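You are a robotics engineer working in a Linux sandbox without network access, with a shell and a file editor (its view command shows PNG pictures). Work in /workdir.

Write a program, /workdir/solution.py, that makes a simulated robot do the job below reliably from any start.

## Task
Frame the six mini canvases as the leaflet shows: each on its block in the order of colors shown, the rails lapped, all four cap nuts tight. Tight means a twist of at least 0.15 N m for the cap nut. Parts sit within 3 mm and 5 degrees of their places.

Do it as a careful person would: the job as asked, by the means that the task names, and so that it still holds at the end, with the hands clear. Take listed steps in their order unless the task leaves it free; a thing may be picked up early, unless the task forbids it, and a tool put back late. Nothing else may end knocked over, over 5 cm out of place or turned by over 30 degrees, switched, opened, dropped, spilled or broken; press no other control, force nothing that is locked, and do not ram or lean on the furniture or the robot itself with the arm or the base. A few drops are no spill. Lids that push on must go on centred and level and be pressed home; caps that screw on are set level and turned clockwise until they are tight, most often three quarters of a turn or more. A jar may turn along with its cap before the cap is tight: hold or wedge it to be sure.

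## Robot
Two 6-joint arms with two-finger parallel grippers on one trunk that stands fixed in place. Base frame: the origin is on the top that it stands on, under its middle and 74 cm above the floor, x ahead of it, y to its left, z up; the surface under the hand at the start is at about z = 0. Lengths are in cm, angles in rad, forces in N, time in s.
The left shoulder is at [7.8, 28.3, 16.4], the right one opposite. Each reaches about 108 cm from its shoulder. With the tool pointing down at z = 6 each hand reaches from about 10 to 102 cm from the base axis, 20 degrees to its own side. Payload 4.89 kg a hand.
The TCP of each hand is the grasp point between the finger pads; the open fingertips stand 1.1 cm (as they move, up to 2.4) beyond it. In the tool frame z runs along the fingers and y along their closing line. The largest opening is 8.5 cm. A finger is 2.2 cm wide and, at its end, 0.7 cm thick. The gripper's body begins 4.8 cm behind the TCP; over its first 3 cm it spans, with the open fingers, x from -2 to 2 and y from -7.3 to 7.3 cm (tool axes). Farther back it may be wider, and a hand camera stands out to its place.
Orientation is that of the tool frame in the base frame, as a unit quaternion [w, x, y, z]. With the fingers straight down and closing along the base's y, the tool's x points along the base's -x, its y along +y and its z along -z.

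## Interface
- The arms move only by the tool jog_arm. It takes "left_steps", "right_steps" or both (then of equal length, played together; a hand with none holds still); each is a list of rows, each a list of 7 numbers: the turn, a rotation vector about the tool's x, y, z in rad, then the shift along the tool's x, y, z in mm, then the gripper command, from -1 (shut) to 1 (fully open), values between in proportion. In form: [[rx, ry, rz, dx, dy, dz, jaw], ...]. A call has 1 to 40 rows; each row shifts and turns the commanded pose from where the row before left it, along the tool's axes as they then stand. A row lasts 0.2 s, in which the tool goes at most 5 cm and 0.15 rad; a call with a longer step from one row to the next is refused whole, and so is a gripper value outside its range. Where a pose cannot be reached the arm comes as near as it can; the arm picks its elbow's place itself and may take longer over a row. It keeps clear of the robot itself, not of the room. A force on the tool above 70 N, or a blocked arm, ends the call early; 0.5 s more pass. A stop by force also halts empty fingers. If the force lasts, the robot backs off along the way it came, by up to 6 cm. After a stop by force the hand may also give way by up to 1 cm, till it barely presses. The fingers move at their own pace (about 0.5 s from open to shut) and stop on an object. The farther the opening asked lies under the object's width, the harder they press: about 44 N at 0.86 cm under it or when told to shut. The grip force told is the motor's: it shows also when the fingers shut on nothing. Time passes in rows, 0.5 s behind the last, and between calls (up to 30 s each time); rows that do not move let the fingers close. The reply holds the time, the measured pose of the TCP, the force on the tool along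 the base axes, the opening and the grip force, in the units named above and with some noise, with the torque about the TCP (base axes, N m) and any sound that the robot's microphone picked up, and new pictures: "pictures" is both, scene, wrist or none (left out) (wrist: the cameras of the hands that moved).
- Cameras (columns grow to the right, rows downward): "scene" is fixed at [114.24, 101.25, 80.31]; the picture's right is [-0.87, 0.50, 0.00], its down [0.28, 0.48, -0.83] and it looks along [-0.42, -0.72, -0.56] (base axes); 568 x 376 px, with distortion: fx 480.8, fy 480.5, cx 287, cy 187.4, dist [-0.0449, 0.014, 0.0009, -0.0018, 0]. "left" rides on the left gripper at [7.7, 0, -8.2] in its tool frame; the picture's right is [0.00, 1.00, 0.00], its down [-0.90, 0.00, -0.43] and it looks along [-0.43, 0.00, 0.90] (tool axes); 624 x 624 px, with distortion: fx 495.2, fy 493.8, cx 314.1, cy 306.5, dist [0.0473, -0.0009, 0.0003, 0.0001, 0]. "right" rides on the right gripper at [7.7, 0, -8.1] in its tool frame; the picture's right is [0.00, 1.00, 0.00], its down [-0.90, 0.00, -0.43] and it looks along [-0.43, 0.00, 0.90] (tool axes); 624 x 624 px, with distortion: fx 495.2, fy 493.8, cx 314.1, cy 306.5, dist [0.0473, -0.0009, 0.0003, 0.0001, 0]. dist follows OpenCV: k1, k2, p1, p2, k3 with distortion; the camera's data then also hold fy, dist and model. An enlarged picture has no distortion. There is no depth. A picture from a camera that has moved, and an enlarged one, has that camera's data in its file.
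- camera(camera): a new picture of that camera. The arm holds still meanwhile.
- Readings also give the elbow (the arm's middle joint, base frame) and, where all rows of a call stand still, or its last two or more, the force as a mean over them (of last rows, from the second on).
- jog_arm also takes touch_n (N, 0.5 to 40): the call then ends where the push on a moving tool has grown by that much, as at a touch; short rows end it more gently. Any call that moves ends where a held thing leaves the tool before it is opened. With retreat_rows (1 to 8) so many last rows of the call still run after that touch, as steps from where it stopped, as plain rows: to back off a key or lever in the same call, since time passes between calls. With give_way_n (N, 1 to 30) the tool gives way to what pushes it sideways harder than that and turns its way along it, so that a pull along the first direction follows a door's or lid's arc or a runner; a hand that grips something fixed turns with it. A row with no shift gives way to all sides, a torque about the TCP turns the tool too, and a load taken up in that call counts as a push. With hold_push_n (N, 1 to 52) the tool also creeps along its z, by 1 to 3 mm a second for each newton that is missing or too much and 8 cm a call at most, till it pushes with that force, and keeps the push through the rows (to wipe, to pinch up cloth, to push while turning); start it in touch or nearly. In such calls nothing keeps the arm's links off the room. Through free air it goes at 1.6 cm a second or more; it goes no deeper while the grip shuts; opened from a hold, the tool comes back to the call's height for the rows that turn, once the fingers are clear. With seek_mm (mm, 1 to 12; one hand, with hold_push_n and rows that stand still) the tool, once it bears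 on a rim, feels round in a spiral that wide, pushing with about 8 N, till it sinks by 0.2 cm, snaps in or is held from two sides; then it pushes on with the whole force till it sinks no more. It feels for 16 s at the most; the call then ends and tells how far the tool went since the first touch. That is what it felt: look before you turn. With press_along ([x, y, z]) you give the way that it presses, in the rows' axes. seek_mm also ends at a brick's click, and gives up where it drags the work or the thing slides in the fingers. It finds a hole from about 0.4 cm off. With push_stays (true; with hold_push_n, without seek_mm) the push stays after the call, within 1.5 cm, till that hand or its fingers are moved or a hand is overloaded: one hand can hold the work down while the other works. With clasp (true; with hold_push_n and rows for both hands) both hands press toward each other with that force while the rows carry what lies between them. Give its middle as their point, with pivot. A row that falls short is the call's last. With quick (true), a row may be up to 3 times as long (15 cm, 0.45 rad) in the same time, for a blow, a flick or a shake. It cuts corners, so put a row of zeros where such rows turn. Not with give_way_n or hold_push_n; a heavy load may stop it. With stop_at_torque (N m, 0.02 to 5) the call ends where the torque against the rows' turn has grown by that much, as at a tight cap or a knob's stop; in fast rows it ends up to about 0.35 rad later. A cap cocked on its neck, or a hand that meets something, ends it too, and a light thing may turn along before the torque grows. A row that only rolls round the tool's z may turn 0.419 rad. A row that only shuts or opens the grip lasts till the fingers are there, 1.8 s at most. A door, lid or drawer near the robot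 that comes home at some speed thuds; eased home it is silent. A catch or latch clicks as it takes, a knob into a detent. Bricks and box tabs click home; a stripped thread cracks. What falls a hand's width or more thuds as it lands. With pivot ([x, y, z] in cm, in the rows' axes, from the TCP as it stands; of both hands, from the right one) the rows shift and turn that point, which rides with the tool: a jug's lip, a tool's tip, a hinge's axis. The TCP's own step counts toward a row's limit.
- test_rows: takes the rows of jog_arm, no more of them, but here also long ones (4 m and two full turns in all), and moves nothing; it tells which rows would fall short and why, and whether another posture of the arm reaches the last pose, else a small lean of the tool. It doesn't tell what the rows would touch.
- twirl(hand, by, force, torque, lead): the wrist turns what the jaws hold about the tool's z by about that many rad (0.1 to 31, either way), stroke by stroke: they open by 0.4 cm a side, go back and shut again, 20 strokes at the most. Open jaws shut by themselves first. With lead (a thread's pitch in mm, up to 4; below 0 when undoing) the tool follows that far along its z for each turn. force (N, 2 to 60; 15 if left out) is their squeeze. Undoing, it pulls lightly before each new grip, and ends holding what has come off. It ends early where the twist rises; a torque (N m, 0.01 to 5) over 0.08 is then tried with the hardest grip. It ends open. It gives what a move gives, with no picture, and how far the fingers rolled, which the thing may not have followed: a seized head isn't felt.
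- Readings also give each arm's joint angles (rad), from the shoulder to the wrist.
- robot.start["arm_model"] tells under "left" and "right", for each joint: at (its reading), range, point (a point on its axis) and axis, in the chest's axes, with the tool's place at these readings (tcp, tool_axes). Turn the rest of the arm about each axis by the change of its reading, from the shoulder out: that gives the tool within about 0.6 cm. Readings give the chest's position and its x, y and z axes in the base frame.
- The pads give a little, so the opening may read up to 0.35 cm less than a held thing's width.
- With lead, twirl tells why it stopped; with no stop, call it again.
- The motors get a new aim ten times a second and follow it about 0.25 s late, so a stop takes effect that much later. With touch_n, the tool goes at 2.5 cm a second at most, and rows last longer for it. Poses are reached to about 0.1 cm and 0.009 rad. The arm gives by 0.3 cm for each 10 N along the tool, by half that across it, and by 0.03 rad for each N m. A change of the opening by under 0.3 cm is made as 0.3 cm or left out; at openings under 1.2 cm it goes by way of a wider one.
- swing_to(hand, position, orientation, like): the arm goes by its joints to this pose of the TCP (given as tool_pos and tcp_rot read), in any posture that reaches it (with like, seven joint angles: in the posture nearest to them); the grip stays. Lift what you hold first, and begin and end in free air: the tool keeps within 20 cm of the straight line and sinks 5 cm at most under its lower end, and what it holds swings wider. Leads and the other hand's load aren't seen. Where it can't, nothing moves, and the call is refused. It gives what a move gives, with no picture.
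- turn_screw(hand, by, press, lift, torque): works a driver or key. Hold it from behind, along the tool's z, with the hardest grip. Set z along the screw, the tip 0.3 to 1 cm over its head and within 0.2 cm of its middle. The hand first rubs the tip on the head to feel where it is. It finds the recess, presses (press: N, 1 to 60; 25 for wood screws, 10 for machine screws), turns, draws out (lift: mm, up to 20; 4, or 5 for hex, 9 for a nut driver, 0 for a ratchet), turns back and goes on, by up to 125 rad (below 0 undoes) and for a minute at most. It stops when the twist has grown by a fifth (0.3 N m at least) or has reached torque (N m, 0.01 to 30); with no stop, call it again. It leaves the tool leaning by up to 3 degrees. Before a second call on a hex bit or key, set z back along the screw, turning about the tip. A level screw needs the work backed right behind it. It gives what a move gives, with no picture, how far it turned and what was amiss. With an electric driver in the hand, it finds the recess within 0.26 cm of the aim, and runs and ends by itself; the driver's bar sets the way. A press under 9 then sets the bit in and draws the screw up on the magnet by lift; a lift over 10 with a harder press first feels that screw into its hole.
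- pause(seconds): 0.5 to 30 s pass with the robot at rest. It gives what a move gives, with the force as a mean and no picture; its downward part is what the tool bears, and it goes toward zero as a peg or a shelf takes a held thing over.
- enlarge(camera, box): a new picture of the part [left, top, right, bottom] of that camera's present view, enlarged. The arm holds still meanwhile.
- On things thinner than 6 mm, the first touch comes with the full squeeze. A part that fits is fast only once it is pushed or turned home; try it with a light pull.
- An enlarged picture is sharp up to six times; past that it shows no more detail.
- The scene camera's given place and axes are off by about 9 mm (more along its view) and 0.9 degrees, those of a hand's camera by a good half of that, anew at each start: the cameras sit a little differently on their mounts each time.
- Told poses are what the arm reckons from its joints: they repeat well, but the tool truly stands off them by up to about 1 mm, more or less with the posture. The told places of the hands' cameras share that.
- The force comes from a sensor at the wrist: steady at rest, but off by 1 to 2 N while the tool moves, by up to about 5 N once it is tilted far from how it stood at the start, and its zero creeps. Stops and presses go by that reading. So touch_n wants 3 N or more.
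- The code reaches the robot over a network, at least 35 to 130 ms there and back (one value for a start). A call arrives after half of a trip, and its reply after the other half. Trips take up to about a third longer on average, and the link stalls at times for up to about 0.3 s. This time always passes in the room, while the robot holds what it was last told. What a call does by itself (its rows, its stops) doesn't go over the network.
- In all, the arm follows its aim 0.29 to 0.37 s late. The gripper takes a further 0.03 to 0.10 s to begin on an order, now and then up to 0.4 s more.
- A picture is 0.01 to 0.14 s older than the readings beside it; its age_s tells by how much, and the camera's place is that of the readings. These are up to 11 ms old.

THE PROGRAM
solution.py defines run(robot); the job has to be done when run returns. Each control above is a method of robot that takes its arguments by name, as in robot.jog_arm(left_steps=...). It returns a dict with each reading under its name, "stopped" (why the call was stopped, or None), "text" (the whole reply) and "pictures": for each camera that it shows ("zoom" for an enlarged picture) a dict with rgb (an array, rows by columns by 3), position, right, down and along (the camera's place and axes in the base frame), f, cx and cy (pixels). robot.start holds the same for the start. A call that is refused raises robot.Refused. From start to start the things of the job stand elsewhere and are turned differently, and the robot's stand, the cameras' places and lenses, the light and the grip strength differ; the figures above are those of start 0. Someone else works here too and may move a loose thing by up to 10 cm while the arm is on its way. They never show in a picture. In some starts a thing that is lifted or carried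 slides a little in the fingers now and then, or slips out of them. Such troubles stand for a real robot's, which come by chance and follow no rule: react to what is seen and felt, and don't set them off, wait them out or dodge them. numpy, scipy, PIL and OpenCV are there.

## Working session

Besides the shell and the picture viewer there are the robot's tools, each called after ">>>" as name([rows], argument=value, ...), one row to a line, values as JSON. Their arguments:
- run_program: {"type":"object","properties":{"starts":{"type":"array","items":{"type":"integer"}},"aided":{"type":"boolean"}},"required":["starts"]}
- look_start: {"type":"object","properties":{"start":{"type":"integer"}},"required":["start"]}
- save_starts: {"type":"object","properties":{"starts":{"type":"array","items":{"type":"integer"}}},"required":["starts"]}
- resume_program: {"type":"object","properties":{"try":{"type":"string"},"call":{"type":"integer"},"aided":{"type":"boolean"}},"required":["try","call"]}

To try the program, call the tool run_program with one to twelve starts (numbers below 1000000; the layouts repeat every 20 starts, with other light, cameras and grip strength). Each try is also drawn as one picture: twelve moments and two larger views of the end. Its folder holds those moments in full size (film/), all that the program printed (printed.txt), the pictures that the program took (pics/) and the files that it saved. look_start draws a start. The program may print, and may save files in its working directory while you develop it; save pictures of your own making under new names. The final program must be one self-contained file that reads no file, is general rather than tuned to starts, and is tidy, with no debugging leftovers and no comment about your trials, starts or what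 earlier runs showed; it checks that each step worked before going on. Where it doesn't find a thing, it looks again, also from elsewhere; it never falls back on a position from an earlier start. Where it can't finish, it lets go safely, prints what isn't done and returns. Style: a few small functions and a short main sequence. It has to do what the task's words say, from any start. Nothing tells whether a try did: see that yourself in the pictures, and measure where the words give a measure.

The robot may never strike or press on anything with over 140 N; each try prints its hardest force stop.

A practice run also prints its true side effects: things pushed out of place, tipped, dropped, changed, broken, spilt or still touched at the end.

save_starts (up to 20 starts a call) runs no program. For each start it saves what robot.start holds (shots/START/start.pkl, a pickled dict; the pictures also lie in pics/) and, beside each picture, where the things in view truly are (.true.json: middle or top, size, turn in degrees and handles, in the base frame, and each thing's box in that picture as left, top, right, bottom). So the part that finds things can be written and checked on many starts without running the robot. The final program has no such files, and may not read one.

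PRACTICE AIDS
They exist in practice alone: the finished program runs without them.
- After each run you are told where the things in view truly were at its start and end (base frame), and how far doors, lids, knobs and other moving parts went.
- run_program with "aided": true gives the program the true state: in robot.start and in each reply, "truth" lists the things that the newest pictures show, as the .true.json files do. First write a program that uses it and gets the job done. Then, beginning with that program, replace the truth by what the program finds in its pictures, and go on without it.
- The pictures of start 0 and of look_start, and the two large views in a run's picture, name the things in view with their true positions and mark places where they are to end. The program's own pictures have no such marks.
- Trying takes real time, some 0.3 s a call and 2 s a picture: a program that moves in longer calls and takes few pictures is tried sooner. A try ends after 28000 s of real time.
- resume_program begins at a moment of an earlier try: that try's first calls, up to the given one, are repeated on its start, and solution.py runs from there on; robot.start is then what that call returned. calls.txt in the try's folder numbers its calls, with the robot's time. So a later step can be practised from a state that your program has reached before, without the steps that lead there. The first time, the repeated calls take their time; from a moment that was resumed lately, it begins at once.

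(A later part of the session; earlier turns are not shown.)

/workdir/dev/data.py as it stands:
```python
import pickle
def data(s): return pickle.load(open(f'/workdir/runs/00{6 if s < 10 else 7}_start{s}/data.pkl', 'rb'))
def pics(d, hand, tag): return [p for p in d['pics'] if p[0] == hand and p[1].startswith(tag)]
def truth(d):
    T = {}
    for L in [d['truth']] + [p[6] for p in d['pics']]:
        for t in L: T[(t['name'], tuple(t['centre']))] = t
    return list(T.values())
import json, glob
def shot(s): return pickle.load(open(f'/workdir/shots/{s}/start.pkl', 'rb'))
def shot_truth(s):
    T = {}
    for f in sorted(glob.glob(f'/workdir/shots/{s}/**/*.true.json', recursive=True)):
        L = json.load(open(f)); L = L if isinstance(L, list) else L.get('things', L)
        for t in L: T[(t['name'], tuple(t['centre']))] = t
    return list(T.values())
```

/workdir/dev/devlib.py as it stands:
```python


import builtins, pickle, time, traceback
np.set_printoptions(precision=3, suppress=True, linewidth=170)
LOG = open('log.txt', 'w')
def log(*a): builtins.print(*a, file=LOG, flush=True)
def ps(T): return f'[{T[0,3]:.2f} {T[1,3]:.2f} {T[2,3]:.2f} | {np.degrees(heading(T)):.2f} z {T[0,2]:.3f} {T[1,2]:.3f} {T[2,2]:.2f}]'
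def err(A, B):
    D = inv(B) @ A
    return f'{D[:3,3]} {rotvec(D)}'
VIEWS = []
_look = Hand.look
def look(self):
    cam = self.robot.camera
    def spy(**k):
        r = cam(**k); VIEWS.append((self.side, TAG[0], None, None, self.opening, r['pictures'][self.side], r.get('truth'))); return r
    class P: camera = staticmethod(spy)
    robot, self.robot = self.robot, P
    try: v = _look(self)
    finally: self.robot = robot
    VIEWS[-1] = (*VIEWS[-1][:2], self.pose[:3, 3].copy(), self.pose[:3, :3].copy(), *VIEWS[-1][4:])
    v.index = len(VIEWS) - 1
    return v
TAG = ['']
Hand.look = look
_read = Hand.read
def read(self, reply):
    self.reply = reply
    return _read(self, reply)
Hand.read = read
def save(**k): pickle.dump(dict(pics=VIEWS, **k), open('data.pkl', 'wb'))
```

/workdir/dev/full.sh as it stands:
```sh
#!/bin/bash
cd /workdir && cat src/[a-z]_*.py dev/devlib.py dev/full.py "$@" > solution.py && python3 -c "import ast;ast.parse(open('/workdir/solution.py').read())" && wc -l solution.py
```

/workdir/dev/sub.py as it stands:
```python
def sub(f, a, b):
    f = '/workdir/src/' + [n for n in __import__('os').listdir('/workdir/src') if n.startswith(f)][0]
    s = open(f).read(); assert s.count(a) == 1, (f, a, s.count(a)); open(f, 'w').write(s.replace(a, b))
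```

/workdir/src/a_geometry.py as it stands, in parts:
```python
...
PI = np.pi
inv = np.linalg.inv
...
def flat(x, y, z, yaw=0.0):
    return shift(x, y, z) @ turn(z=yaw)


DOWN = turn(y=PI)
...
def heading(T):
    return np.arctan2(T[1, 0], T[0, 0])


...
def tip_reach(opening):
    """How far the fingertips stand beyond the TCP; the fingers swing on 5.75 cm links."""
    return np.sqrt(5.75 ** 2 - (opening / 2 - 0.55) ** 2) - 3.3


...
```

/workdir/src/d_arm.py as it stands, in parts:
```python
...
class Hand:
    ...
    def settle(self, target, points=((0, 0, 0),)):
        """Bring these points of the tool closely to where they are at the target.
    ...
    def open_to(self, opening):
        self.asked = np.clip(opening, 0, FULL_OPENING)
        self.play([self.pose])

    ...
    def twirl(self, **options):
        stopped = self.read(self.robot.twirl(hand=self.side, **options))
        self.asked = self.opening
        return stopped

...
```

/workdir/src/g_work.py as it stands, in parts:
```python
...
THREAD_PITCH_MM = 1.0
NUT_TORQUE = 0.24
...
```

```bash
cd /workdir && dev/lg 024_start65 "install.*cap nut 1" 70 200; ls runs/024_start65
```

```text
464s > install (<cap nut 1 [-12.60 -10.20 4.10 | 0.00 z1.00] 0.00>)
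  best_move () = (<grip left c0.6 o3.2 <cap nut [67.07 40.97 1.66 | 0.00 z1.00] 0.95> hold [-0.00 -0.00 2.03 | -165.00 z-1.00]> [41.37 -14.28 4.10 | -59.16 z1.00])
  open 3.20 -> 3.24 F 0.0
  locate (v77 v78)) = <cap nut [67.10 40.97 1.63 | 0.00 z1.00] 0.93>
  settle 7s [ 0.031 -0.025  0.038] [-0.001  0.006  0.005]
  feel False [67.14 40.93 3.65 | -164.83 z-1.00] off [ 0.041 -0.035 -0.012] F [0.0, 0.5, -0.1] w 3.24
  484s > lift ()
    open 1.20 -> 2.08 F 22.4
  487s > lower ()
    fit (v79)) = <cap nut [43.57 -16.51 7.16 | -59.00 z1.00] 0.96>
    fit (v79)) = <frame [53.74 -3.96 0.00 | 0.78 z1.00] 0.86>
    fit (v79)) = <backboard [53.73 -3.98 0.00 | 0.82 z1.00] 0.18>
    fit (v79)) = <stud [41.28 -14.35 0.00 | 0.00 z1.00] 0.87>
    settle 4s [ 0.041 -0.046 -0.03 ] [-0.003  0.005  0.001]
    STOP left stopped in row 4 (left hand): touch [0.1, 0.5, 0.0] [-0.07, 0.05, -0.01]
    feel True [41.38 -14.35 6.73 | 135.95 z-1.00] off [-0.01  0.02  0.98] F [0.1, 0.5, 0.0] w 2.08
  lower  = [41.28 -14.35 4.10 | -59.18 z1.00]
  498s > tighten ()
    open 3.20 -> 3.20 F 0.0
    settle 6s [-0.011 -0.037 -0.009] [-0.004  0.001 -0.004]
    twirl dz -0.18 [41.32 -14.29 6.56 | -13.67 z -0.012 -0.013 -1.00] w 3.2 rolled: 18.326, 'strokes': 7
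    twirl dz -0.32 [41.33 -14.24 6.24 | -14.14 z -0.023 -0.005 -1.00] w 3.24 rolled: 18.85, 'strokes': 7
    twirl dz -0.17 [41.22 -14.19 6.07 | -13.56 z -0.025 -0.003 -1.00] w 3.16 rolled: 12.566, 'strokes': 7
    twirl dz -0.12 [41.10 -14.12 5.95 | -16.44 z -0.028 0.002 -1.00] w 3.16 rolled: 12.584, 'strokes': 7
    open 3.20 -> 3.16 F 0.0
!!! At the cap nut 1: the cap nut has not come tight (None).
  762s > empty_hands ()
  762s > survey ()
    find_backboard () = <backboard [53.68 -3.87 0.00 | 0.19 z1.00] 0.77>
    find_parts () = (<cap nut [41.10 -14.03 4.11 | 0.00 z1.00] 0.80> <cap nut [67.11 26.78 1.57 | 0.00 z1.00] 0.93> <cap nut [74.46 18.14 0.97 | 147.29 z 0.841 -0.540 -0.00] 0.89> <cap nut [74.70 27.1
  best_move () = (<grip right c0.5 o3.2 <cap nut [41.10 -14.03 4.11 | 0.00 z1.00] 0.80> hold [-0.00 0.00 2.03 | 180.00 z-1.00]> [41.12 -14.11 4.10 | 15.19 z1.00])
  open 3.20 -> 3.16 F 0.0
  locate (v92 v93)) = <cap nut [41.08 -14.02 4.08 | 0.00 z1.00] 0.88>
  settle 4s [ 0.007 -0.017 -0.047] [0.006 0.006 0.004]
  feel False [41.09 -14.04 6.16 | -179.66 z-1.00] off [ 0.007 -0.017  0.053] F [0.6, 0.8, 1.2] w 3.16
  837s > tighten ()
    open 3.20 -> 3.16 F 0.1
    settle 1s [-0.023 -0.027 -0.   ] [ 0.008 -0.006 -0.002]
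    STOP right the twist at the wrist rose to the torque asked for [0.7, 0.8, 0.4] [-0.09, 0.11, -0.03]
    twirl dz -0.12 [41.11 -14.07 6.10 | 85.87 z-1.00] w 3.24 rolled: 11.013, 'strokes': 7
  open 3.20 -> 3.24 F 0.0
  901s > check ()
    fit (v94 v95)) = <frame [53.71 -3.76 0.00 | -0.03 z1.00] 0.74>
    fit (v94 v95)) = <backboard [53.72 -3.77 -0.00 | -0.04 z1.00] 0.13>
    locate (v94 v95)) = <cap nut 1 [41.03 -13.97 4.07 | 0.00 z1.00] 0.88>
  check  = <cap nut 1 [41.03 -13.97 4.07 | 0.00 z1.00] 0.88>
906s > install (<cap nut 2 [-12.60 10.20 4.10 | 0.00 z1.00] 0.00>)
  best_move () = (<grip left c0.6 o3.2 <cap nut [67.11 26.78 1.57 | 0.00 z1.00] 0.93> hold [-0.00 0.00 2.03 | 180.00 z-1.00]> [41.13 6.44 4.10 | -30.04 z1.00])
  open 3.20 -> 3.16 F 0.1
  locate (v96 v97)) = <cap nut [67.11 26.76 1.59 | 0.00 z1.00] 0.92>
  settle 7s [ 0.063 -0.044  0.014] [-0.002  0.     0.002]
  feel False [67.05 26.79 3.53 | -179.66 z-1.00] off [-0.057  0.026 -0.086] F [-0.6, 0.3, 0.0] w 3.16
  925s > lift ()
    open 1.20 -> 2.00 F 18.3
  928s > lower ()
    fit (v98)) = <cap nut [43.67 5.00 7.40 | -29.82 z1.00] 0.94>
    fit (v98)) = <frame [53.61 -3.87 0.00 | 0.19 z1.00] 0.70>
    fit (v98)) = <backboard [53.60 -3.86 0.00 | -0.01 z1.00] 0.33>
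    fit (v98)) = <stud [40.98 6.36 0.00 | -0.00 z1.00] 0.92>
    settle 3s [ 0.016 -0.008 -0.027] [ 0.001 -0.002  0.001]
    STOP left stopped in row 4 (left hand): touch [-0.4, 0.3, 0.5] [-0.04, -0.04, 0.02]
    feel True [40.97 6.41 6.62 | 150.09 z-1.00] off [0.    0.    0.893] F [-0.4, 0.3, 0.5] w 2.0
  lower  = [40.98 6.36 4.10 | -30.01 z1.00]
  936s > tighten ()
    open 3.20 -> 3.24 F 0.2
    settle 3s [-0.029 -0.024 -0.051] [ 0.001  0.002 -0.002]
    twirl dz -0.41 [41.08 6.28 6.20 | -0.23 z-1.00] w 3.16 rolled: 18.326, 'strokes': 7
    twirl dz -0.24 [41.02 6.26 5.96 | 0.00 z-1.00] w 3.16 rolled: 18.85, 'strokes': 7
    STOP left the twist at the wrist rose to the torque asked for [-0.7, 0.6, 0.0] [-0.08, -0.11, 0.01]
    twirl dz -0.02 [41.02 6.24 5.94 | -179.31 z-1.00] w 3.08 rolled: 0.977, 'strokes': 2
calls.txt
data.pkl
film
film.png
log.txt
pics
printed.txt
solution.py
```

View /workdir/runs/024_start62/film.png

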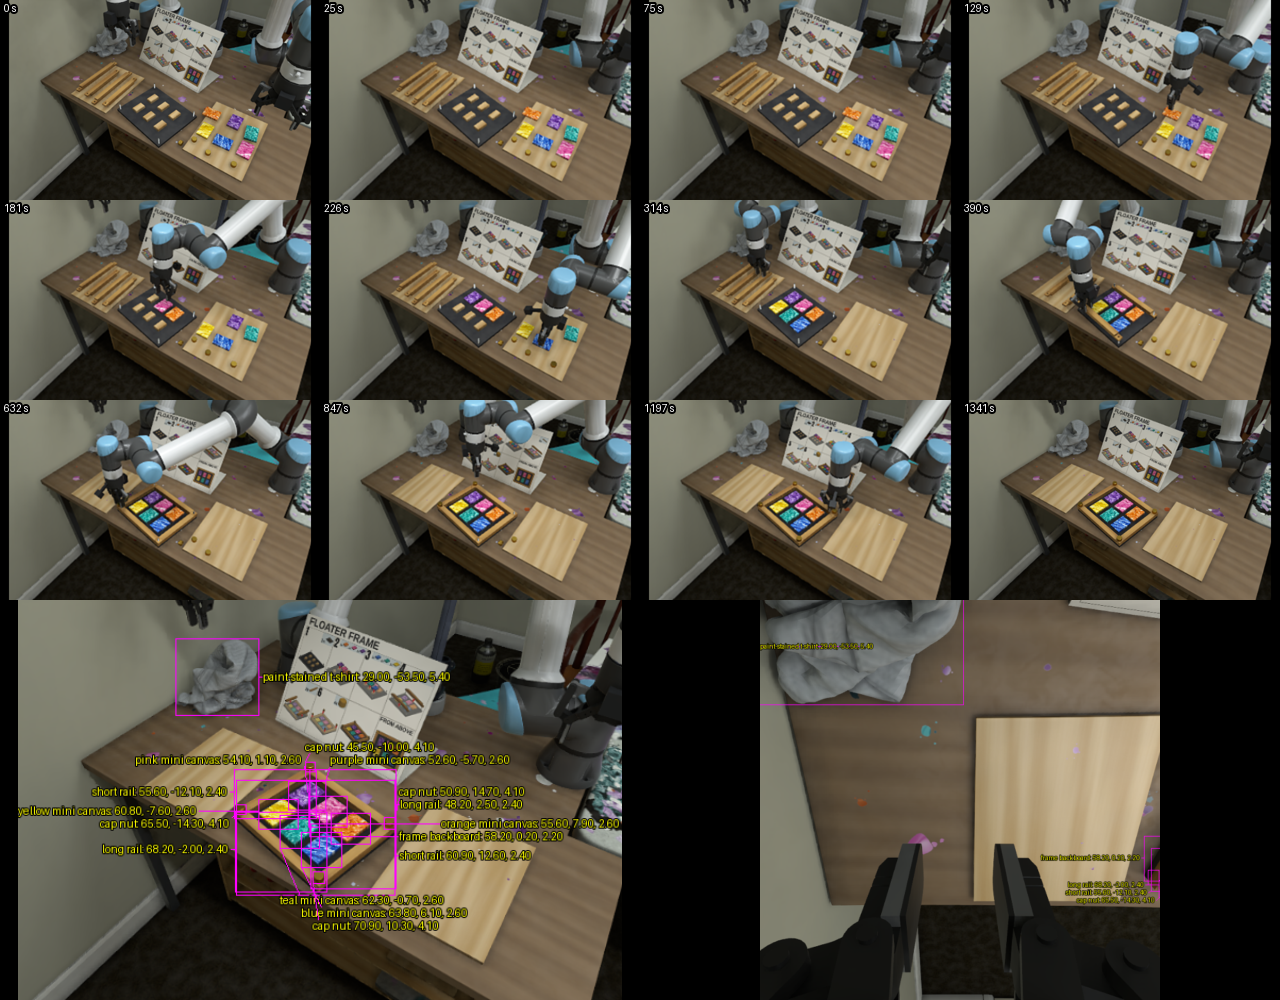

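```bash
cd /workdir && grep -n "twirl" runs/024_start65/log.txt | cut -c1-520 | head -8; grep -n "twirl" runs/024_start65/calls.txt | head -8; echo; for s in 62 67 68 69; do echo $s; grep "twirl" runs/024_start$s/log.txt | cut -c1-130; done
```

```text
264:    twirl dz -0.18 [41.32 -14.29 6.56 | -13.67 z -0.012 -0.013 -1.00] w 3.2 {'left_mean force': [0.07, 0.54, -0.36], 'right_mean force': [0.21, 0.79, 0.89], 'fingers rolled': 18.326, 'strokes': 7} time: 566.1 ; left_tool_pos: [41.32, -14.29, 6.56] ; left_tcp_rot: [0.007, 0.993, -0.119, -0.005] ; left_wrist_force: [0.2, 0.5, -0.4] ; left_mean force: [0.07, 0.54, -
265:    twirl dz -0.32 [41.33 -14.24 6.24 | -14.14 z -0.023 -0.005 -1.00] w 3.24 {'left_mean force': [-0.17, 0.5, -0.5], 'right_mean force': [0.11, 0.83, 0.99], 'fingers rolled': 18.85, 'strokes': 7} time: 634.7 ; left_tool_pos: [41.33, -14.24, 6.24] ; left_tcp_rot: [0.004, 0.992, -0.123, -0.011] ; left_wrist_force: [-0.2, 0.4, -0.5] ; left_mean force: [-0.17, 0.5, 
266:    twirl dz -0.17 [41.22 -14.19 6.07 | -13.56 z -0.025 -0.003 -1.00] w 3.16 {'left_mean force': [-0.24, 0.49, -0.66], 'right_mean force': [0.19, 0.68, 1.04], 'fingers rolled': 12.566, 'strokes': 7} time: 696.8 ; left_tool_pos: [41.22, -14.19, 6.07] ; left_tcp_rot: [0.003, 0.993, -0.118, -0.012] ; left_wrist_force: [-0.2, 0.2, -0.6] ; left_mean force: [-0.24, 0.49,
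267:    twirl dz -0.12 [41.10 -14.12 5.95 | -16.44 z -0.028 0.002 -1.00] w 3.16 {'left_mean force': [-0.36, 0.52, -0.7], 'right_mean force': [0.18, 0.94, 0.85], 'fingers rolled': 12.584, 'strokes': 7} time: 759.0 ; left_tool_pos: [41.1, -14.12, 5.95] ; left_tcp_rot: [0.001, 0.99, -0.143, -0.014] ; left_wrist_force: [-0.2, 0.4, -0.9] ; left_mean force: [-0.36, 0.52, -
283:    twirl dz -0.12 [41.11 -14.07 6.10 | 85.87 z -0.000 -0.006 -1.00] w 3.24 {'left_mean force': [-0.85, 0.45, -0.71], 'right_mean force': [0.44, 0.79, 0.37], 'fingers rolled': 11.013, 'strokes': 7} time: 898.2 ; left_tool_pos: [42.0, 43.99, 32.06] ; left_tcp_rot: [0.0, 0.0, 1.0, 0.0] ; left_wrist_force: [-1.0, 0.6, -0.8] ; left_mean force: [-0.85, 0.45, -0.71] ; lef
310:    twirl dz -0.41 [41.08 6.28 6.20 | -0.23 z 0.002 0.006 -1.00] w 3.16 {'left_mean force': [-0.82, 0.2, -0.16], 'right_mean force': [-0.13, 0.93, 0.69], 'fingers rolled': 18.326, 'strokes': 7} time: 999.7 ; left_tool_pos: [41.08, 6.28, 6.2] ; left_tcp_rot: [-0.003, 1.0, -0.002, 0.001] ; left_wrist_force: [-0.9, 0.3, -0.1] ; left_mean force: [-0.82, 0.2, -0.16
311:    twirl dz -0.24 [41.02 6.26 5.96 | 0.00 z 0.006 -0.006 -1.00] w 3.16 {'left_mean force': [-0.63, 0.77, -0.09], 'right_mean force': [-0.25, 0.95, 0.71], 'fingers rolled': 18.85, 'strokes': 7} time: 1069.0 ; left_tool_pos: [41.02, 6.26, 5.96] ; left_tcp_rot: [0.003, 1.0, 0.0, 0.003] ; left_wrist_force: [-0.7, 0.7, -0.2] ; left_mean force: [-0.63, 0.77, -0.09]
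313:    twirl dz -0.02 [41.02 6.24 5.94 | -179.31 z 0.006 -0.006 -1.00] w 3.08 {'left_mean force': [-0.54, 0.71, -0.09], 'right_mean force': [-0.18, 0.94, 0.75], 'fingers rolled': 0.977, 'strokes': 2} time: 1090.2 ; left_tool_pos: [41.02, 6.24, 5.94] ; left_tcp_rot: [0.003, -0.006, 1.0, -0.003] ; left_wrist_force: [-0.7, 0.6, 0.0] ; left_mean force: [-0.54, 0.71, -0.
357:357 566.1 s twirl
358:358 634.7 s twirl
359:359 696.8 s twirl
360:360 759.0 s twirl
406:406 898.2 s twirl
437:437 999.7 s twirl
438:438 1069.0 s twirl
439:439 1090.2 s twirl

62
    twirl dz -0.36 [65.69 -14.45 6.38 | -7.45 z -0.006 0.002 -1.00] w 3.15 {'left_mean force': [0.83, 0.0, 0.77], 'right_mean forc
    twirl dz -0.17 [65.62 -14.52 6.21 | -7.56 z -0.005 0.012 -1.00] w 3.15 {'left_mean force': [0.52, 0.81, 0.89], 'right_mean for
    twirl dz -0.02 [65.62 -14.53 6.19 | 143.17 z -0.001 0.009 -1.00] w 3.15 {'left_mean force': [0.67, 0.54, 0.77], 'right_mean fo
    twirl dz -0.41 [45.59 -9.80 6.28 | -14.59 z 0.008 -0.003 -1.00] w 3.18 {'left_mean force': [0.67, 0.4, 0.74], 'right_mean forc
    twirl dz -0.33 [45.54 -9.75 5.95 | -14.82 z -0.004 -0.012 -1.00] w 3.18 {'left_mean force': [0.64, 0.4, 1.05], 'right_mean for
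    twirl dz -0.10 [45.58 -9.77 5.85 | -1.72 z -0.006 -0.006 -1.00] w 3.26 {'left_mean force': [0.5, -0.14, 1.2], 'right_mean forc
    twirl dz -0.28 [71.21 10.14 6.53 | 16.10 z 0.006 -0.015 -1.00] w 3.18 {'left_mean force': [0.35, 0.6, 0.56], 'right_mean force
    twirl dz -0.34 [71.15 10.15 6.19 | 15.87 z -0.003 -0.005 -1.00] w 3.18 {'left_mean force': [0.21, 1.14, 0.98], 'right_mean for
    twirl dz -0.12 [71.10 10.22 6.07 | 174.27 z -0.010 -0.001 -1.00] w 3.18 {'left_mean force': [0.06, 0.47, 1.16], 'right_mean fo
    twirl dz -0.36 [51.08 14.75 6.44 | 16.55 z -0.005 -0.005 -1.00] w 3.18 {'left_mean force': [0.17, -0.2, 0.91], 'right_mean for
    twirl dz -0.30 [51.05 14.73 6.14 | 16.91 z -0.003 -0.005 -1.00] w 3.18 {'left_mean force': [-0.73, 1.27, 1.44], 'right_mean fo
    twirl dz -0.13 [50.91 14.70 6.01 | -105.11 z -0.002 -0.001 -1.00] w 3.15 {'left_mean force': [-0.46, 1.33, 1.38], 'right_mean 
67
    twirl dz -0.17 [75.82 -8.80 6.60 | -1.03 z -0.002 -0.016 -1.00] w 3.11 {'left_mean force': [-0.35, -0.65, -0.11], 'right_mean 
    twirl dz -0.18 [75.84 -8.85 6.42 | -0.69 z -0.006 -0.008 -1.00] w 3.11 {'left_mean force': [-0.38, -0.49, -0.55], 'right_mean 
    twirl dz -0.04 [75.82 -8.87 6.38 | -178.05 z -0.004 -0.008 -1.00] w 3.08 {'left_mean force': [-0.26, -0.63, -0.48], 'right_mea
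    twirl dz -0.11 [55.36 -8.43 6.76 | -1.61 z -0.014 -0.012 -1.00] w 3.18 {'left_mean force': [-0.4, -1.0, -0.79], 'right_mean fo
    twirl dz -0.26 [55.29 -8.46 6.50 | -0.80 z -0.008 -0.006 -1.00] w 3.15 {'left_mean force': [-0.52, -0.95, -0.51], 'right_mean 
    twirl dz -0.08 [55.25 -8.50 6.42 | 94.95 z -0.012 -0.008 -1.00] w 3.11 {'left_mean force': [-0.27, -0.74, -0.26], 'right_mean 
    twirl dz -0.22 [76.21 16.31 6.58 | 23.76 z -0.000 -0.008 -1.00] w 3.18 {'left_mean force': [-0.94, -0.81, -0.42], 'right_mean 
    twirl dz -0.25 [76.09 16.36 6.33 | 23.65 z -0.004 -0.003 -1.00] w 3.18 {'left_mean force': [-0.62, -1.47, -0.54], 'right_mean 
    twirl dz -0.05 [76.11 16.34 6.28 | -176.45 z 0.000 -0.002 -1.00] w 3.15 {'left_mean force': [-0.86, -0.76, -0.24], 'right_mean
    twirl dz -0.32 [55.66 16.75 6.37 | 13.32 z 0.011 0.007 -1.00] w 3.11 {'left_mean force': [-0.77, -0.69, -0.76], 'right_mean fo
    twirl dz -0.42 [55.50 16.71 5.95 | 13.44 z 0.015 -0.006 -1.00] w 3.11 {'left_mean force': [-0.81, -0.9, -0.56], 'right_mean fo
    twirl dz -0.09 [55.44 16.70 5.86 | 150.93 z 0.011 -0.007 -1.00] w 3.11 {'left_mean force': [-0.73, -0.42, -0.63], 'right_mean 
68
    twirl dz -0.29 [65.79 -12.95 6.42 | -0.69 z -0.004 0.004 -1.00] w 3.2 {'left_mean force': [0.66, 0.34, 0.99], 'right_mean forc
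    twirl dz -0.30 [65.74 -13.00 6.12 | -0.57 z 0.006 0.004 -1.00] w 3.13 {'left_mean force': [0.39, 0.52, 0.24], 'right_mean forc
    twirl dz -0.15 [65.73 -13.01 5.97 | 129.54 z -0.005 0.004 -1.00] w 3.15 {'left_mean force': [0.78, 0.37, 0.29], 'right_mean fo
    twirl dz -0.33 [45.24 -12.64 6.38 | -10.55 z 0.002 0.002 -1.00] w 3.24 {'left_mean force': [0.92, 0.72, 1.28], 'right_mean for
    twirl dz -0.27 [45.28 -12.60 6.11 | -10.55 z 0.001 -0.014 -1.00] w 3.13 {'left_mean force': [0.25, 0.08, 0.94], 'right_mean fo
    twirl dz -0.23 [45.16 -12.57 5.88 | 36.25 z -0.013 -0.013 -1.00] w 3.13 {'left_mean force': [0.97, 0.51, 0.47], 'right_mean fo
    twirl dz -0.04 [45.15 -12.58 5.84 | 127.54 z -0.006 -0.013 -1.00] w 3.15 {'left_mean force': [0.6, -0.62, 0.55], 'right_mean f
    twirl dz -0.28 [66.01 12.22 6.52 | 14.25 z -0.008 -0.013 -1.00] w 3.13 {'left_mean force': [0.92, 0.24, 0.46], 'right_mean for
    twirl dz -0.20 [65.89 12.21 6.32 | 14.48 z -0.010 -0.003 -1.00] w 3.13 {'left_mean force': [0.32, 0.69, 0.08], 'right_mean for
    twirl dz -0.10 [65.89 12.31 6.22 | 177.59 z -0.010 -0.006 -1.00] w 3.15 {'left_mean force': [0.7, -0.17, 1.22], 'right_mean fo
    twirl dz -0.37 [45.48 12.63 6.44 | 9.06 z 0.006 -0.006 -1.00] w 3.2 {'left_mean force': [0.76, 0.37, 0.16], 'right_mean force'
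    twirl dz -0.31 [45.38 12.57 6.13 | 9.17 z -0.004 -0.004 -1.00] w 3.2 {'left_mean force': [0.94, 0.34, 0.62], 'right_mean force
    twirl dz -0.09 [45.41 12.53 6.04 | 161.47 z -0.010 -0.000 -1.00] w 3.15 {'left_mean force': [1.3, -0.06, 0.27], 'right_mean fo
69
    twirl dz -0.38 [50.12 -12.43 6.33 | -12.29 z -0.014 0.003 -1.00] w 3.12 {'left_mean force': [0.16, -0.27, 0.24], 'right_mean f
    twirl dz -0.25 [50.06 -12.46 6.08 | -12.17 z -0.013 0.011 -1.00] w 3.12 {'left_mean force': [0.02, 0.24, -0.04], 'right_mean f
    twirl dz -0.05 [50.02 -12.42 6.03 | 154.82 z -0.015 0.014 -1.00] w 3.12 {'left_mean force': [-0.33, 0.2, 0.29], 'right_mean fo
    twirl dz -0.28 [44.12 7.22 6.54 | 2.29 z -0.012 -0.010 -1.00] w 3.2 {'left_mean force': [0.0, 0.36, 0.19], 'right_mean force':
    twirl dz -0.27 [44.14 7.20 6.27 | 2.64 z -0.010 0.004 -1.00] w 3.2 {'left_mean force': [-0.06, 0.51, -0.55], 'right_mean force
    twirl dz -0.10 [44.04 7.20 6.17 | 161.58 z -0.003 0.005 -1.00] w 3.23 {'left_mean force': [-0.23, 0.44, 0.45], 'right_mean for
    twirl dz -0.23 [74.09 -5.12 6.54 | 2.75 z 0.006 0.000 -1.00] w 3.12 {'left_mean force': [-0.27, 0.66, 0.47], 'right_mean force
    twirl dz -0.16 [74.09 -5.09 6.38 | 2.86 z -0.004 -0.016 -1.00] w 3.12 {'left_mean force': [-0.73, 0.51, 0.18], 'right_mean for
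    twirl dz -0.03 [74.11 -5.09 6.35 | 165.64 z -0.001 -0.010 -1.00] w 3.12 {'left_mean force': [-0.5, 0.3, -0.07], 'right_mean fo
    twirl dz -0.37 [68.15 14.46 6.43 | 16.80 z 0.006 -0.011 -1.00] w 3.2 {'left_mean force': [-0.56, 0.1, -0.21], 'right_mean forc
    twirl dz -0.35 [68.13 14.48 6.08 | 16.91 z -0.007 -0.005 -1.00] w 3.17 {'left_mean force': [-0.12, 0.11, -0.02], 'right_mean f
    twirl dz -0.04 [68.13 14.51 6.04 | -147.73 z -0.005 -0.004 -1.00] w 3.12 {'left_mean force': [-0.5, 0.32, 0.29], 'right_mean f
```

```bash
cd /workdir && dev/lg 024_start69 "install.*block 5" 40 220; dev/lg 024_start65 "install.*cap nut 3" 50 220
```

```text
242s > install (<canvas on block 5 [0.00 -4.20 2.57 | 90.00 z1.00] 0.00>)
  best_move () = (<grip left c0.5 o6.1 <canvas [49.53 39.50 1.50 | 179.87 z1.00] 0.84> hold [0.00 -0.00 1.81 | -0.00 z-1.00]> [60.50 -3.01 2.57 | 107.20 z1.00])
  open 6.10 -> 6.11 F 0.0
  locate (v45 v46)) = <canvas [49.65 39.47 1.43 | 179.71 z1.00] 0.88>
  settle 7s [ 0.048 -0.055  0.031] [ 0.002 -0.002  0.003]
  STOP left stopped in row 7 (left hand): touch [-1.1, 0.8, 2.1] [-0.05, -0.12, 0.01]
  feel True [49.65 39.52 3.94 | 179.66 z-1.00] off [-0.002  0.045  0.701] F [-1.1, 0.8, 2.1] w 6.11
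  open 6.10 -> 6.11 F 0.0
!!! At the canvas on block 5: the fingers met something beside the canvas.
  261s > empty_hands ()
  261s > survey ()
    find_backboard () = <backboard [59.26 1.00 -0.00 | 17.24 z1.00] 0.88>
    find_parts () = (<long rail [56.06 -39.73 1.90 | 171.05 z1.00] 0.83> <short rail [57.95 -34.15 1.89 | 171.02 z1.00] 0.80> <short rail [59.78 -22.68 1.89 | 171.01 z1.00] 0.81> <long rail [57.88 -28.26 1.87 | 171.04 z1
  best_move () = (<grip left c0.5 o6.1 <canvas [50.79 34.39 1.51 | 175.59 z1.00] 0.84> hold [0.00 -0.00 1.81 | -0.00 z-1.00]> [60.51 -3.01 2.57 | 107.24 z1.00])
  open 6.10 -> 6.11 F 0.0
  locate (v59 v60)) = <canvas [50.82 34.38 1.44 | 175.34 z1.00] 0.87>
  settle 2s [-0.028  0.011  0.011] [0.002 0.004 0.003]
  feel False [50.83 34.38 3.26 | 175.76 z-1.00] off [0.012 0.001 0.011] F [0.0, 0.1, 0.0] w 6.11
  331s > lift ()
    open 4.10 -> 4.99 F 29.0
  334s > lower ()
    fit (v61)) = <canvas [61.82 -7.86 7.37 | 107.23 z1.00] 0.96>
    fit (v61)) = <frame [59.24 1.00 -0.00 | 17.25 z1.00] 0.89>
    fit (v61)) = <backboard [59.24 1.00 0.00 | 17.28 z1.00] 0.83>
    settle 6s [-0.022  0.019 -0.07 ] [-0.    -0.001 -0.002]
    STOP left stopped in row 5 (left hand): touch [-0.1, 0.0, 0.9] [-0.04, -0.02, 0.03]
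    feel True [60.49 -3.11 4.38 | 107.41 z-1.00] off [ 0.04 -0.05  0.49] F [-0.1, 0.0, 0.9] w 4.99
  lower  = [60.49 -3.01 2.57 | 107.28 z1.00]
  open 5.50 -> 5.52 F 0.1
  349s > check ()
    fit (v62 v63)) = <frame [59.24 1.01 0.00 | 17.28 z1.00] 0.87>
    fit (v62 v63)) = <backboard [59.25 1.02 0.00 | 17.29 z1.00] 0.38>
    locate (v62 v63)) = <canvas on block 5 [60.53 -3.05 2.59 | 107.38 z1.00] 0.92>
  check  = <canvas on block 5 [60.53 -3.05 2.59 | 107.38 z1.00] 0.92>
352s > install (<canvas on block 6 [-7.00 -4.20 2.57 | 90.00 z1.00] 0.00>)
  best_move () = (<grip left c1.0 o6.1 <canvas [64.64 21.67 1.48 | 74.25 z1.00] 0.85> hold [0.00 -0.00 1.81 | -0.00 z-1.00]> [53.82 -5.07 2.57 | 107.29 z1.00])
  open 6.10 -> 6.11 F 0.1
  locate (v64 v65)) = <canvas [64.63 21.66 1.48 | 74.42 z1.00] 0.86>
  settle 7s [ 0.017  0.023 -0.102] [-0.002  0.003 -0.004]
  feel False [64.69 21.59 3.36 | 74.06 z-1.00] off [ 0.057 -0.067  0.068] F [-0.1, 0.8, 0.5] w 6.11
1096s > install (<cap nut 3 [12.60 -10.20 4.10 | 0.00 z1.00] 0.00>)
  best_move () = None
  1096s > rearrange ()
    best_move () = (<grip left c1.1 o3.2 <cap nut [74.46 18.14 0.97 | 147.29 z 0.841 -0.540 -0.00] 0.89> hold [-1.87 0.00 0.78 | 180.00 z 0.924 0.000 -0.38]> [60.40 30.98 2.03 | -0.06 z 0.559 -0.001 0.83])
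    open 3.20 -> 3.08 F 0.0
    locate (v101 v102)) = <cap nut [74.50 18.12 0.94 | 148.41 z 0.852 -0.524 -0.00] 0.90>
    settle 2s [-0.     0.016  0.027] [-0.003  0.001  0.006]
    feel False [75.19 17.73 2.74 | 148.64 z -0.327 0.200 -0.92] off [ 0.024  0.015 -0.073] F [0.5, 0.1, 0.6] w 3.08
    1106s > lift ()
      open 1.20 -> 2.08 F 20.0
    1108s > set_down ()
      STOP left stopped in row 9 (left hand): the held thing left the tool; the commanded pose is now the measured one [-2.8, 0.1, 0.6] [0.01, -0.27, 0.03]
!!! At the cap nut 3: the arm stopped in row 9 (left hand): the held thing left the tool; the commanded pose is now the measured one.
  1111s > empty_hands ()
    open 1.66 -> 1.68 F 0.0
  1115s > survey ()
    find_backboard () = <backboard [53.58 -3.86 0.00 | 0.24 z1.00] 0.81>
    find_parts () = (<cap nut [51.84 29.90 1.94 | -21.35 z -0.931 0.364 -0.00] 0.87> <cap nut [74.70 27.19 0.97 | -8.06 z 0.990 -0.140 0.00] 0.88>)
  best_move () = None
  1142s > rearrange ()
    best_move () = (<grip left c0.9 o3.2 <cap nut [51.84 29.90 1.94 | -21.35 z -0.931 0.364 -0.00] 0.87> hold [-1.87 0.00 0.78 | -0.00 z 0.924 -0.000 -0.38]> [49.39 30.98 2.09 | 179.74 z -0.559 0.002 0.83])
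    open 3.20 -> 3.24 F 0.0
    locate (v115 v116)) = <cap nut [51.86 29.90 1.79 | -21.57 z -0.930 0.368 -0.00] 0.90>
    settle 2s [-0.001  0.034 -0.007] [-0.001 -0.    -0.001]
    feel False [51.22 30.19 3.67 | 158.47 z 0.357 -0.138 -0.92] off [0.08  0.006 0.003] F [-2.4, 0.7, 0.3] w 3.24
    1180s > lift ()
      open 1.20 -> 2.08 F 19.4
    1183s > set_down ()
      STOP left stopped in row 19 (left hand): touch [1.3, 0.4, 0.4] [-0.05, 0.09, 0.05]
      feel True [50.50 31.04 3.61 | 179.85 z -0.548 0.007 -0.84] off [-0.053  0.026  0.282] F [1.3, 0.4, 0.4] w 2.08
      open 2.60 -> 2.64 F 0.0
  best_move () = (<grip left c0.5 o3.2 <cap nut [49.39 30.98 1.67 | 0.00 z1.00] 0.87> hold [-0.00 0.00 2.03 | 180.00 z-1.00]> [66.22 -14.01 4.10 | -29.76 z1.00])
  open 3.20 -> 3.24 F 0.1
  locate (v117 v118)) = <cap nut [49.88 31.05 1.50 | 0.00 z1.00] 0.91>
  best_move () = (<grip left c0.5 o3.2 <cap nut [49.88 31.05 1.50 | 0.00 z1.00] 0.91> hold [-0.00 0.00 2.03 | 180.00 z-1.00]> [66.22 -14.01 4.10 | -29.76 z1.00])
  open 3.20 -> 3.24 F 0.0
  locate (v119 v120)) = <cap nut [49.84 31.06 1.66 | 0.00 z1.00] 0.91>
  settle 2s [ 0.019 -0.017  0.022] [ 0.008  0.004 -0.   ]
  feel False [49.87 31.12 3.65 | 180.00 z-1.00] off [ 0.029  0.063 -0.038] F [-1.0, 0.7, 0.3] w 3.24
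  1206s > lift ()
    open 1.20 -> 2.08 F 22.6
  1209s > lower ()
    fit (v121)) = <cap nut [68.73 -15.55 7.44 | -29.51 z1.00] 0.96>
    fit (v121)) = <frame [53.51 -3.87 -0.00 | 0.11 z1.00] 0.90>
    fit (v121)) = <backboard [53.52 -3.87 -0.00 | 0.09 z1.00] 0.39>
    fit (v121)) = <stud [66.14 -14.05 -0.00 | 0.00 z1.00] 0.90>
    settle 1s [-0.031  0.001  0.025] [-0.002 -0.001  0.001]
    STOP left stopped in row 4 (left hand): touch [-0.8, 0.6, 0.8] [-0.12, -0.13, 0.02]
    feel True [66.17 -14.05 6.71 | 149.87 z-1.00] off [ 0.04  -0.03   0.915] F [-0.8, 0.6, 0.8] w 2.08
  lower  = [66.14 -14.05 4.10 | -29.91 z1.00]
```

```bash
cd /workdir; cat dev/t_v.py; cat dev/common.py | head -60; ls pics | head -30
```

```text
from common import *
def ps(T): return f'[{T[0,3]:.2f} {T[1,3]:.2f} {T[2,3]:.2f}|{np.degrees(heading(T)):.2f} {T[2,2]:.2f}]'
def opened(run):
    d = load(run); cams = {}
    for h, (o, c) in d['cams'].items(): cams[h] = Camera(); cams[h].offset, cams[h].cast = o, c
    return d, lambda i: mkview(d['pics'][i], cams[d['pics'][i][0]])
if __name__ == '__main__':
    d, V = opened('023_start47'); steps = steps_for([None] * 6)
    last = max(max(f[4]) for f in d['fits']); views = [V(i) for i in range(last + 1, last + 13)]
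    b = find_backboard(views, steps[:10], 1.5); print(ps(b.pose), b.score)
    t = Thing('f', frame_shape(steps[:10]), b.pose)
    vs = sorted(views, key=lambda v: -len(visible_edges(v, t.shape, t.pose, [])[0]))
    for v in vs[:6]:
        r = fit(t, [v], (0.1, 0.1, 0.1, 0.002, 0.002, 0.003), tries=0); print(len(visible_edges(v, t.shape, t.pose, [])[0]), ps(r.pose), r.score)
    mont([draw(v, [t], 1.0) for v in vs[:2]], 'v.png', 2)
import sys, glob, time, os
sys.path.insert(0, '/workdir/dev')
from data import *; from mont import mont
exec(compile(''.join(open(f).read() for f in sorted(glob.glob('/workdir/src/[a-y]_*.py'))), 'sol', 'exec'))
np.set_printoptions(precision=3, suppress=True, linewidth=170)
def mkview(p, cam):
    T = shift(*p[2]); T[:3, :3] = p[3]
    return View(p[5], cam, T, p[4])
def draw(view, things, scale=1.0, fingers=False, others=()):
    im = cv2.resize(np.clip(view.image, 0, 255).astype(np.uint8)[..., ::-1], None, fx=scale, fy=scale, interpolation=cv2.INTER_CUBIC)
    for t in things:
        pts, n, o = visible_edges(view, t.shape, t.pose, boxes_of(others))
        for u, k in zip((view.project(carry(t.pose, pts)) + .5) * scale - .5, o):
            cv2.circle(im, tuple(np.round(u * 16).astype(int).tolist()), 12, (0, 255, 0) if k else (255, 0, 255), -1, cv2.LINE_AA, 4)
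        u = view.project(t.pose[:3, 3]) * scale
        if np.abs(u).max() < 3000: cv2.putText(im, f'{t.name} {t.score:.2f}', tuple(u.astype(int).tolist()), 0, .4, (255, 255, 255), 1)
    if fingers:
        for T, h in view.fingers:
            P = carry(T, np.array(list(product((-1, 1), repeat=3))) * (h - .1))
            cv2.polylines(im, [cv2.convexHull((view.project(P) * scale).astype(np.int32))], True, (0, 200, 255), 1)
    return im
def load(run): return pickle.load(open(glob.glob(f'/workdir/runs/{run}*/data.pkl')[0], 'rb'))
def camera_of(t, r):
    c = Camera(); c.offset = nudged(np.eye(4), np.r_[t, r]); return c
def crop(view, things, centre, half, scale, **k):
    im = draw(view, things, scale, **k); u = (view.project(np.array(centre, float)) * scale).astype(int); h = int(half * scale)
    im = cv2.copyMakeBorder(im, h, h, h, h, cv2.BORDER_CONSTANT)
    u = np.clip(u, 0, im.shape[0] - 2 * h)
    return im[u[1]:u[1] + 2 * h, u[0]:u[0] + 2 * h]
```

```bash
cd /workdir
cat > /tmp/e.py <<'E'
import sys; sys.path.insert(0,'/workdir/dev')
from sub import sub
sub('g', '''    """Centre the open fingers on a nut that sits on its stud, and turn it till it is tight."""
    hand = grip.hand
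    hand.open_to(grip.width + 1.1)
    hand.grip = None
    height = (hand.pose @ inv(grip.hold))[2, 3] + tip_reach(grip.width) - 0.35
    hand.settle(flat(*goal[:2, 3], height, heading(hand.pose) + PI) @ DOWN)
    stopped = None
    for _ in range(4):
        stopped = stopped or hand.twirl(by=25, force=15, torque=NUT_TORQUE, lead=THREAD_PITCH_MM)
''', '''    """Turn a nut that sits on its stud till it is tight, centring the open fingers on it before each run of strokes."""
    hand = grip.hand
    hand.open_to(grip.width + 1.1)
    hand.grip = None
    for tips in NUT_GRIP_HEIGHTS:
        hand.settle(flat(*goal[:2, 3], tips + tip_reach(grip.width), heading(hand.pose) + PI) @ DOWN)
        stopped = hand.twirl(by=25, force=15, torque=NUT_TORQUE, lead=THREAD_PITCH_MM)
        if stopped:
            break
''')
sub('g', '''NUT_TORQUE = 0.24
''', '''NUT_TORQUE = 0.24
NUT_GRIP_HEIGHTS = (4.3, 4.05, 3.9, 3.9, 3.9)  # of the fingertips, as the nut runs down
''')
E
python3 /tmp/e.py && dev/full.sh
```

```text
1546 solution.py
```

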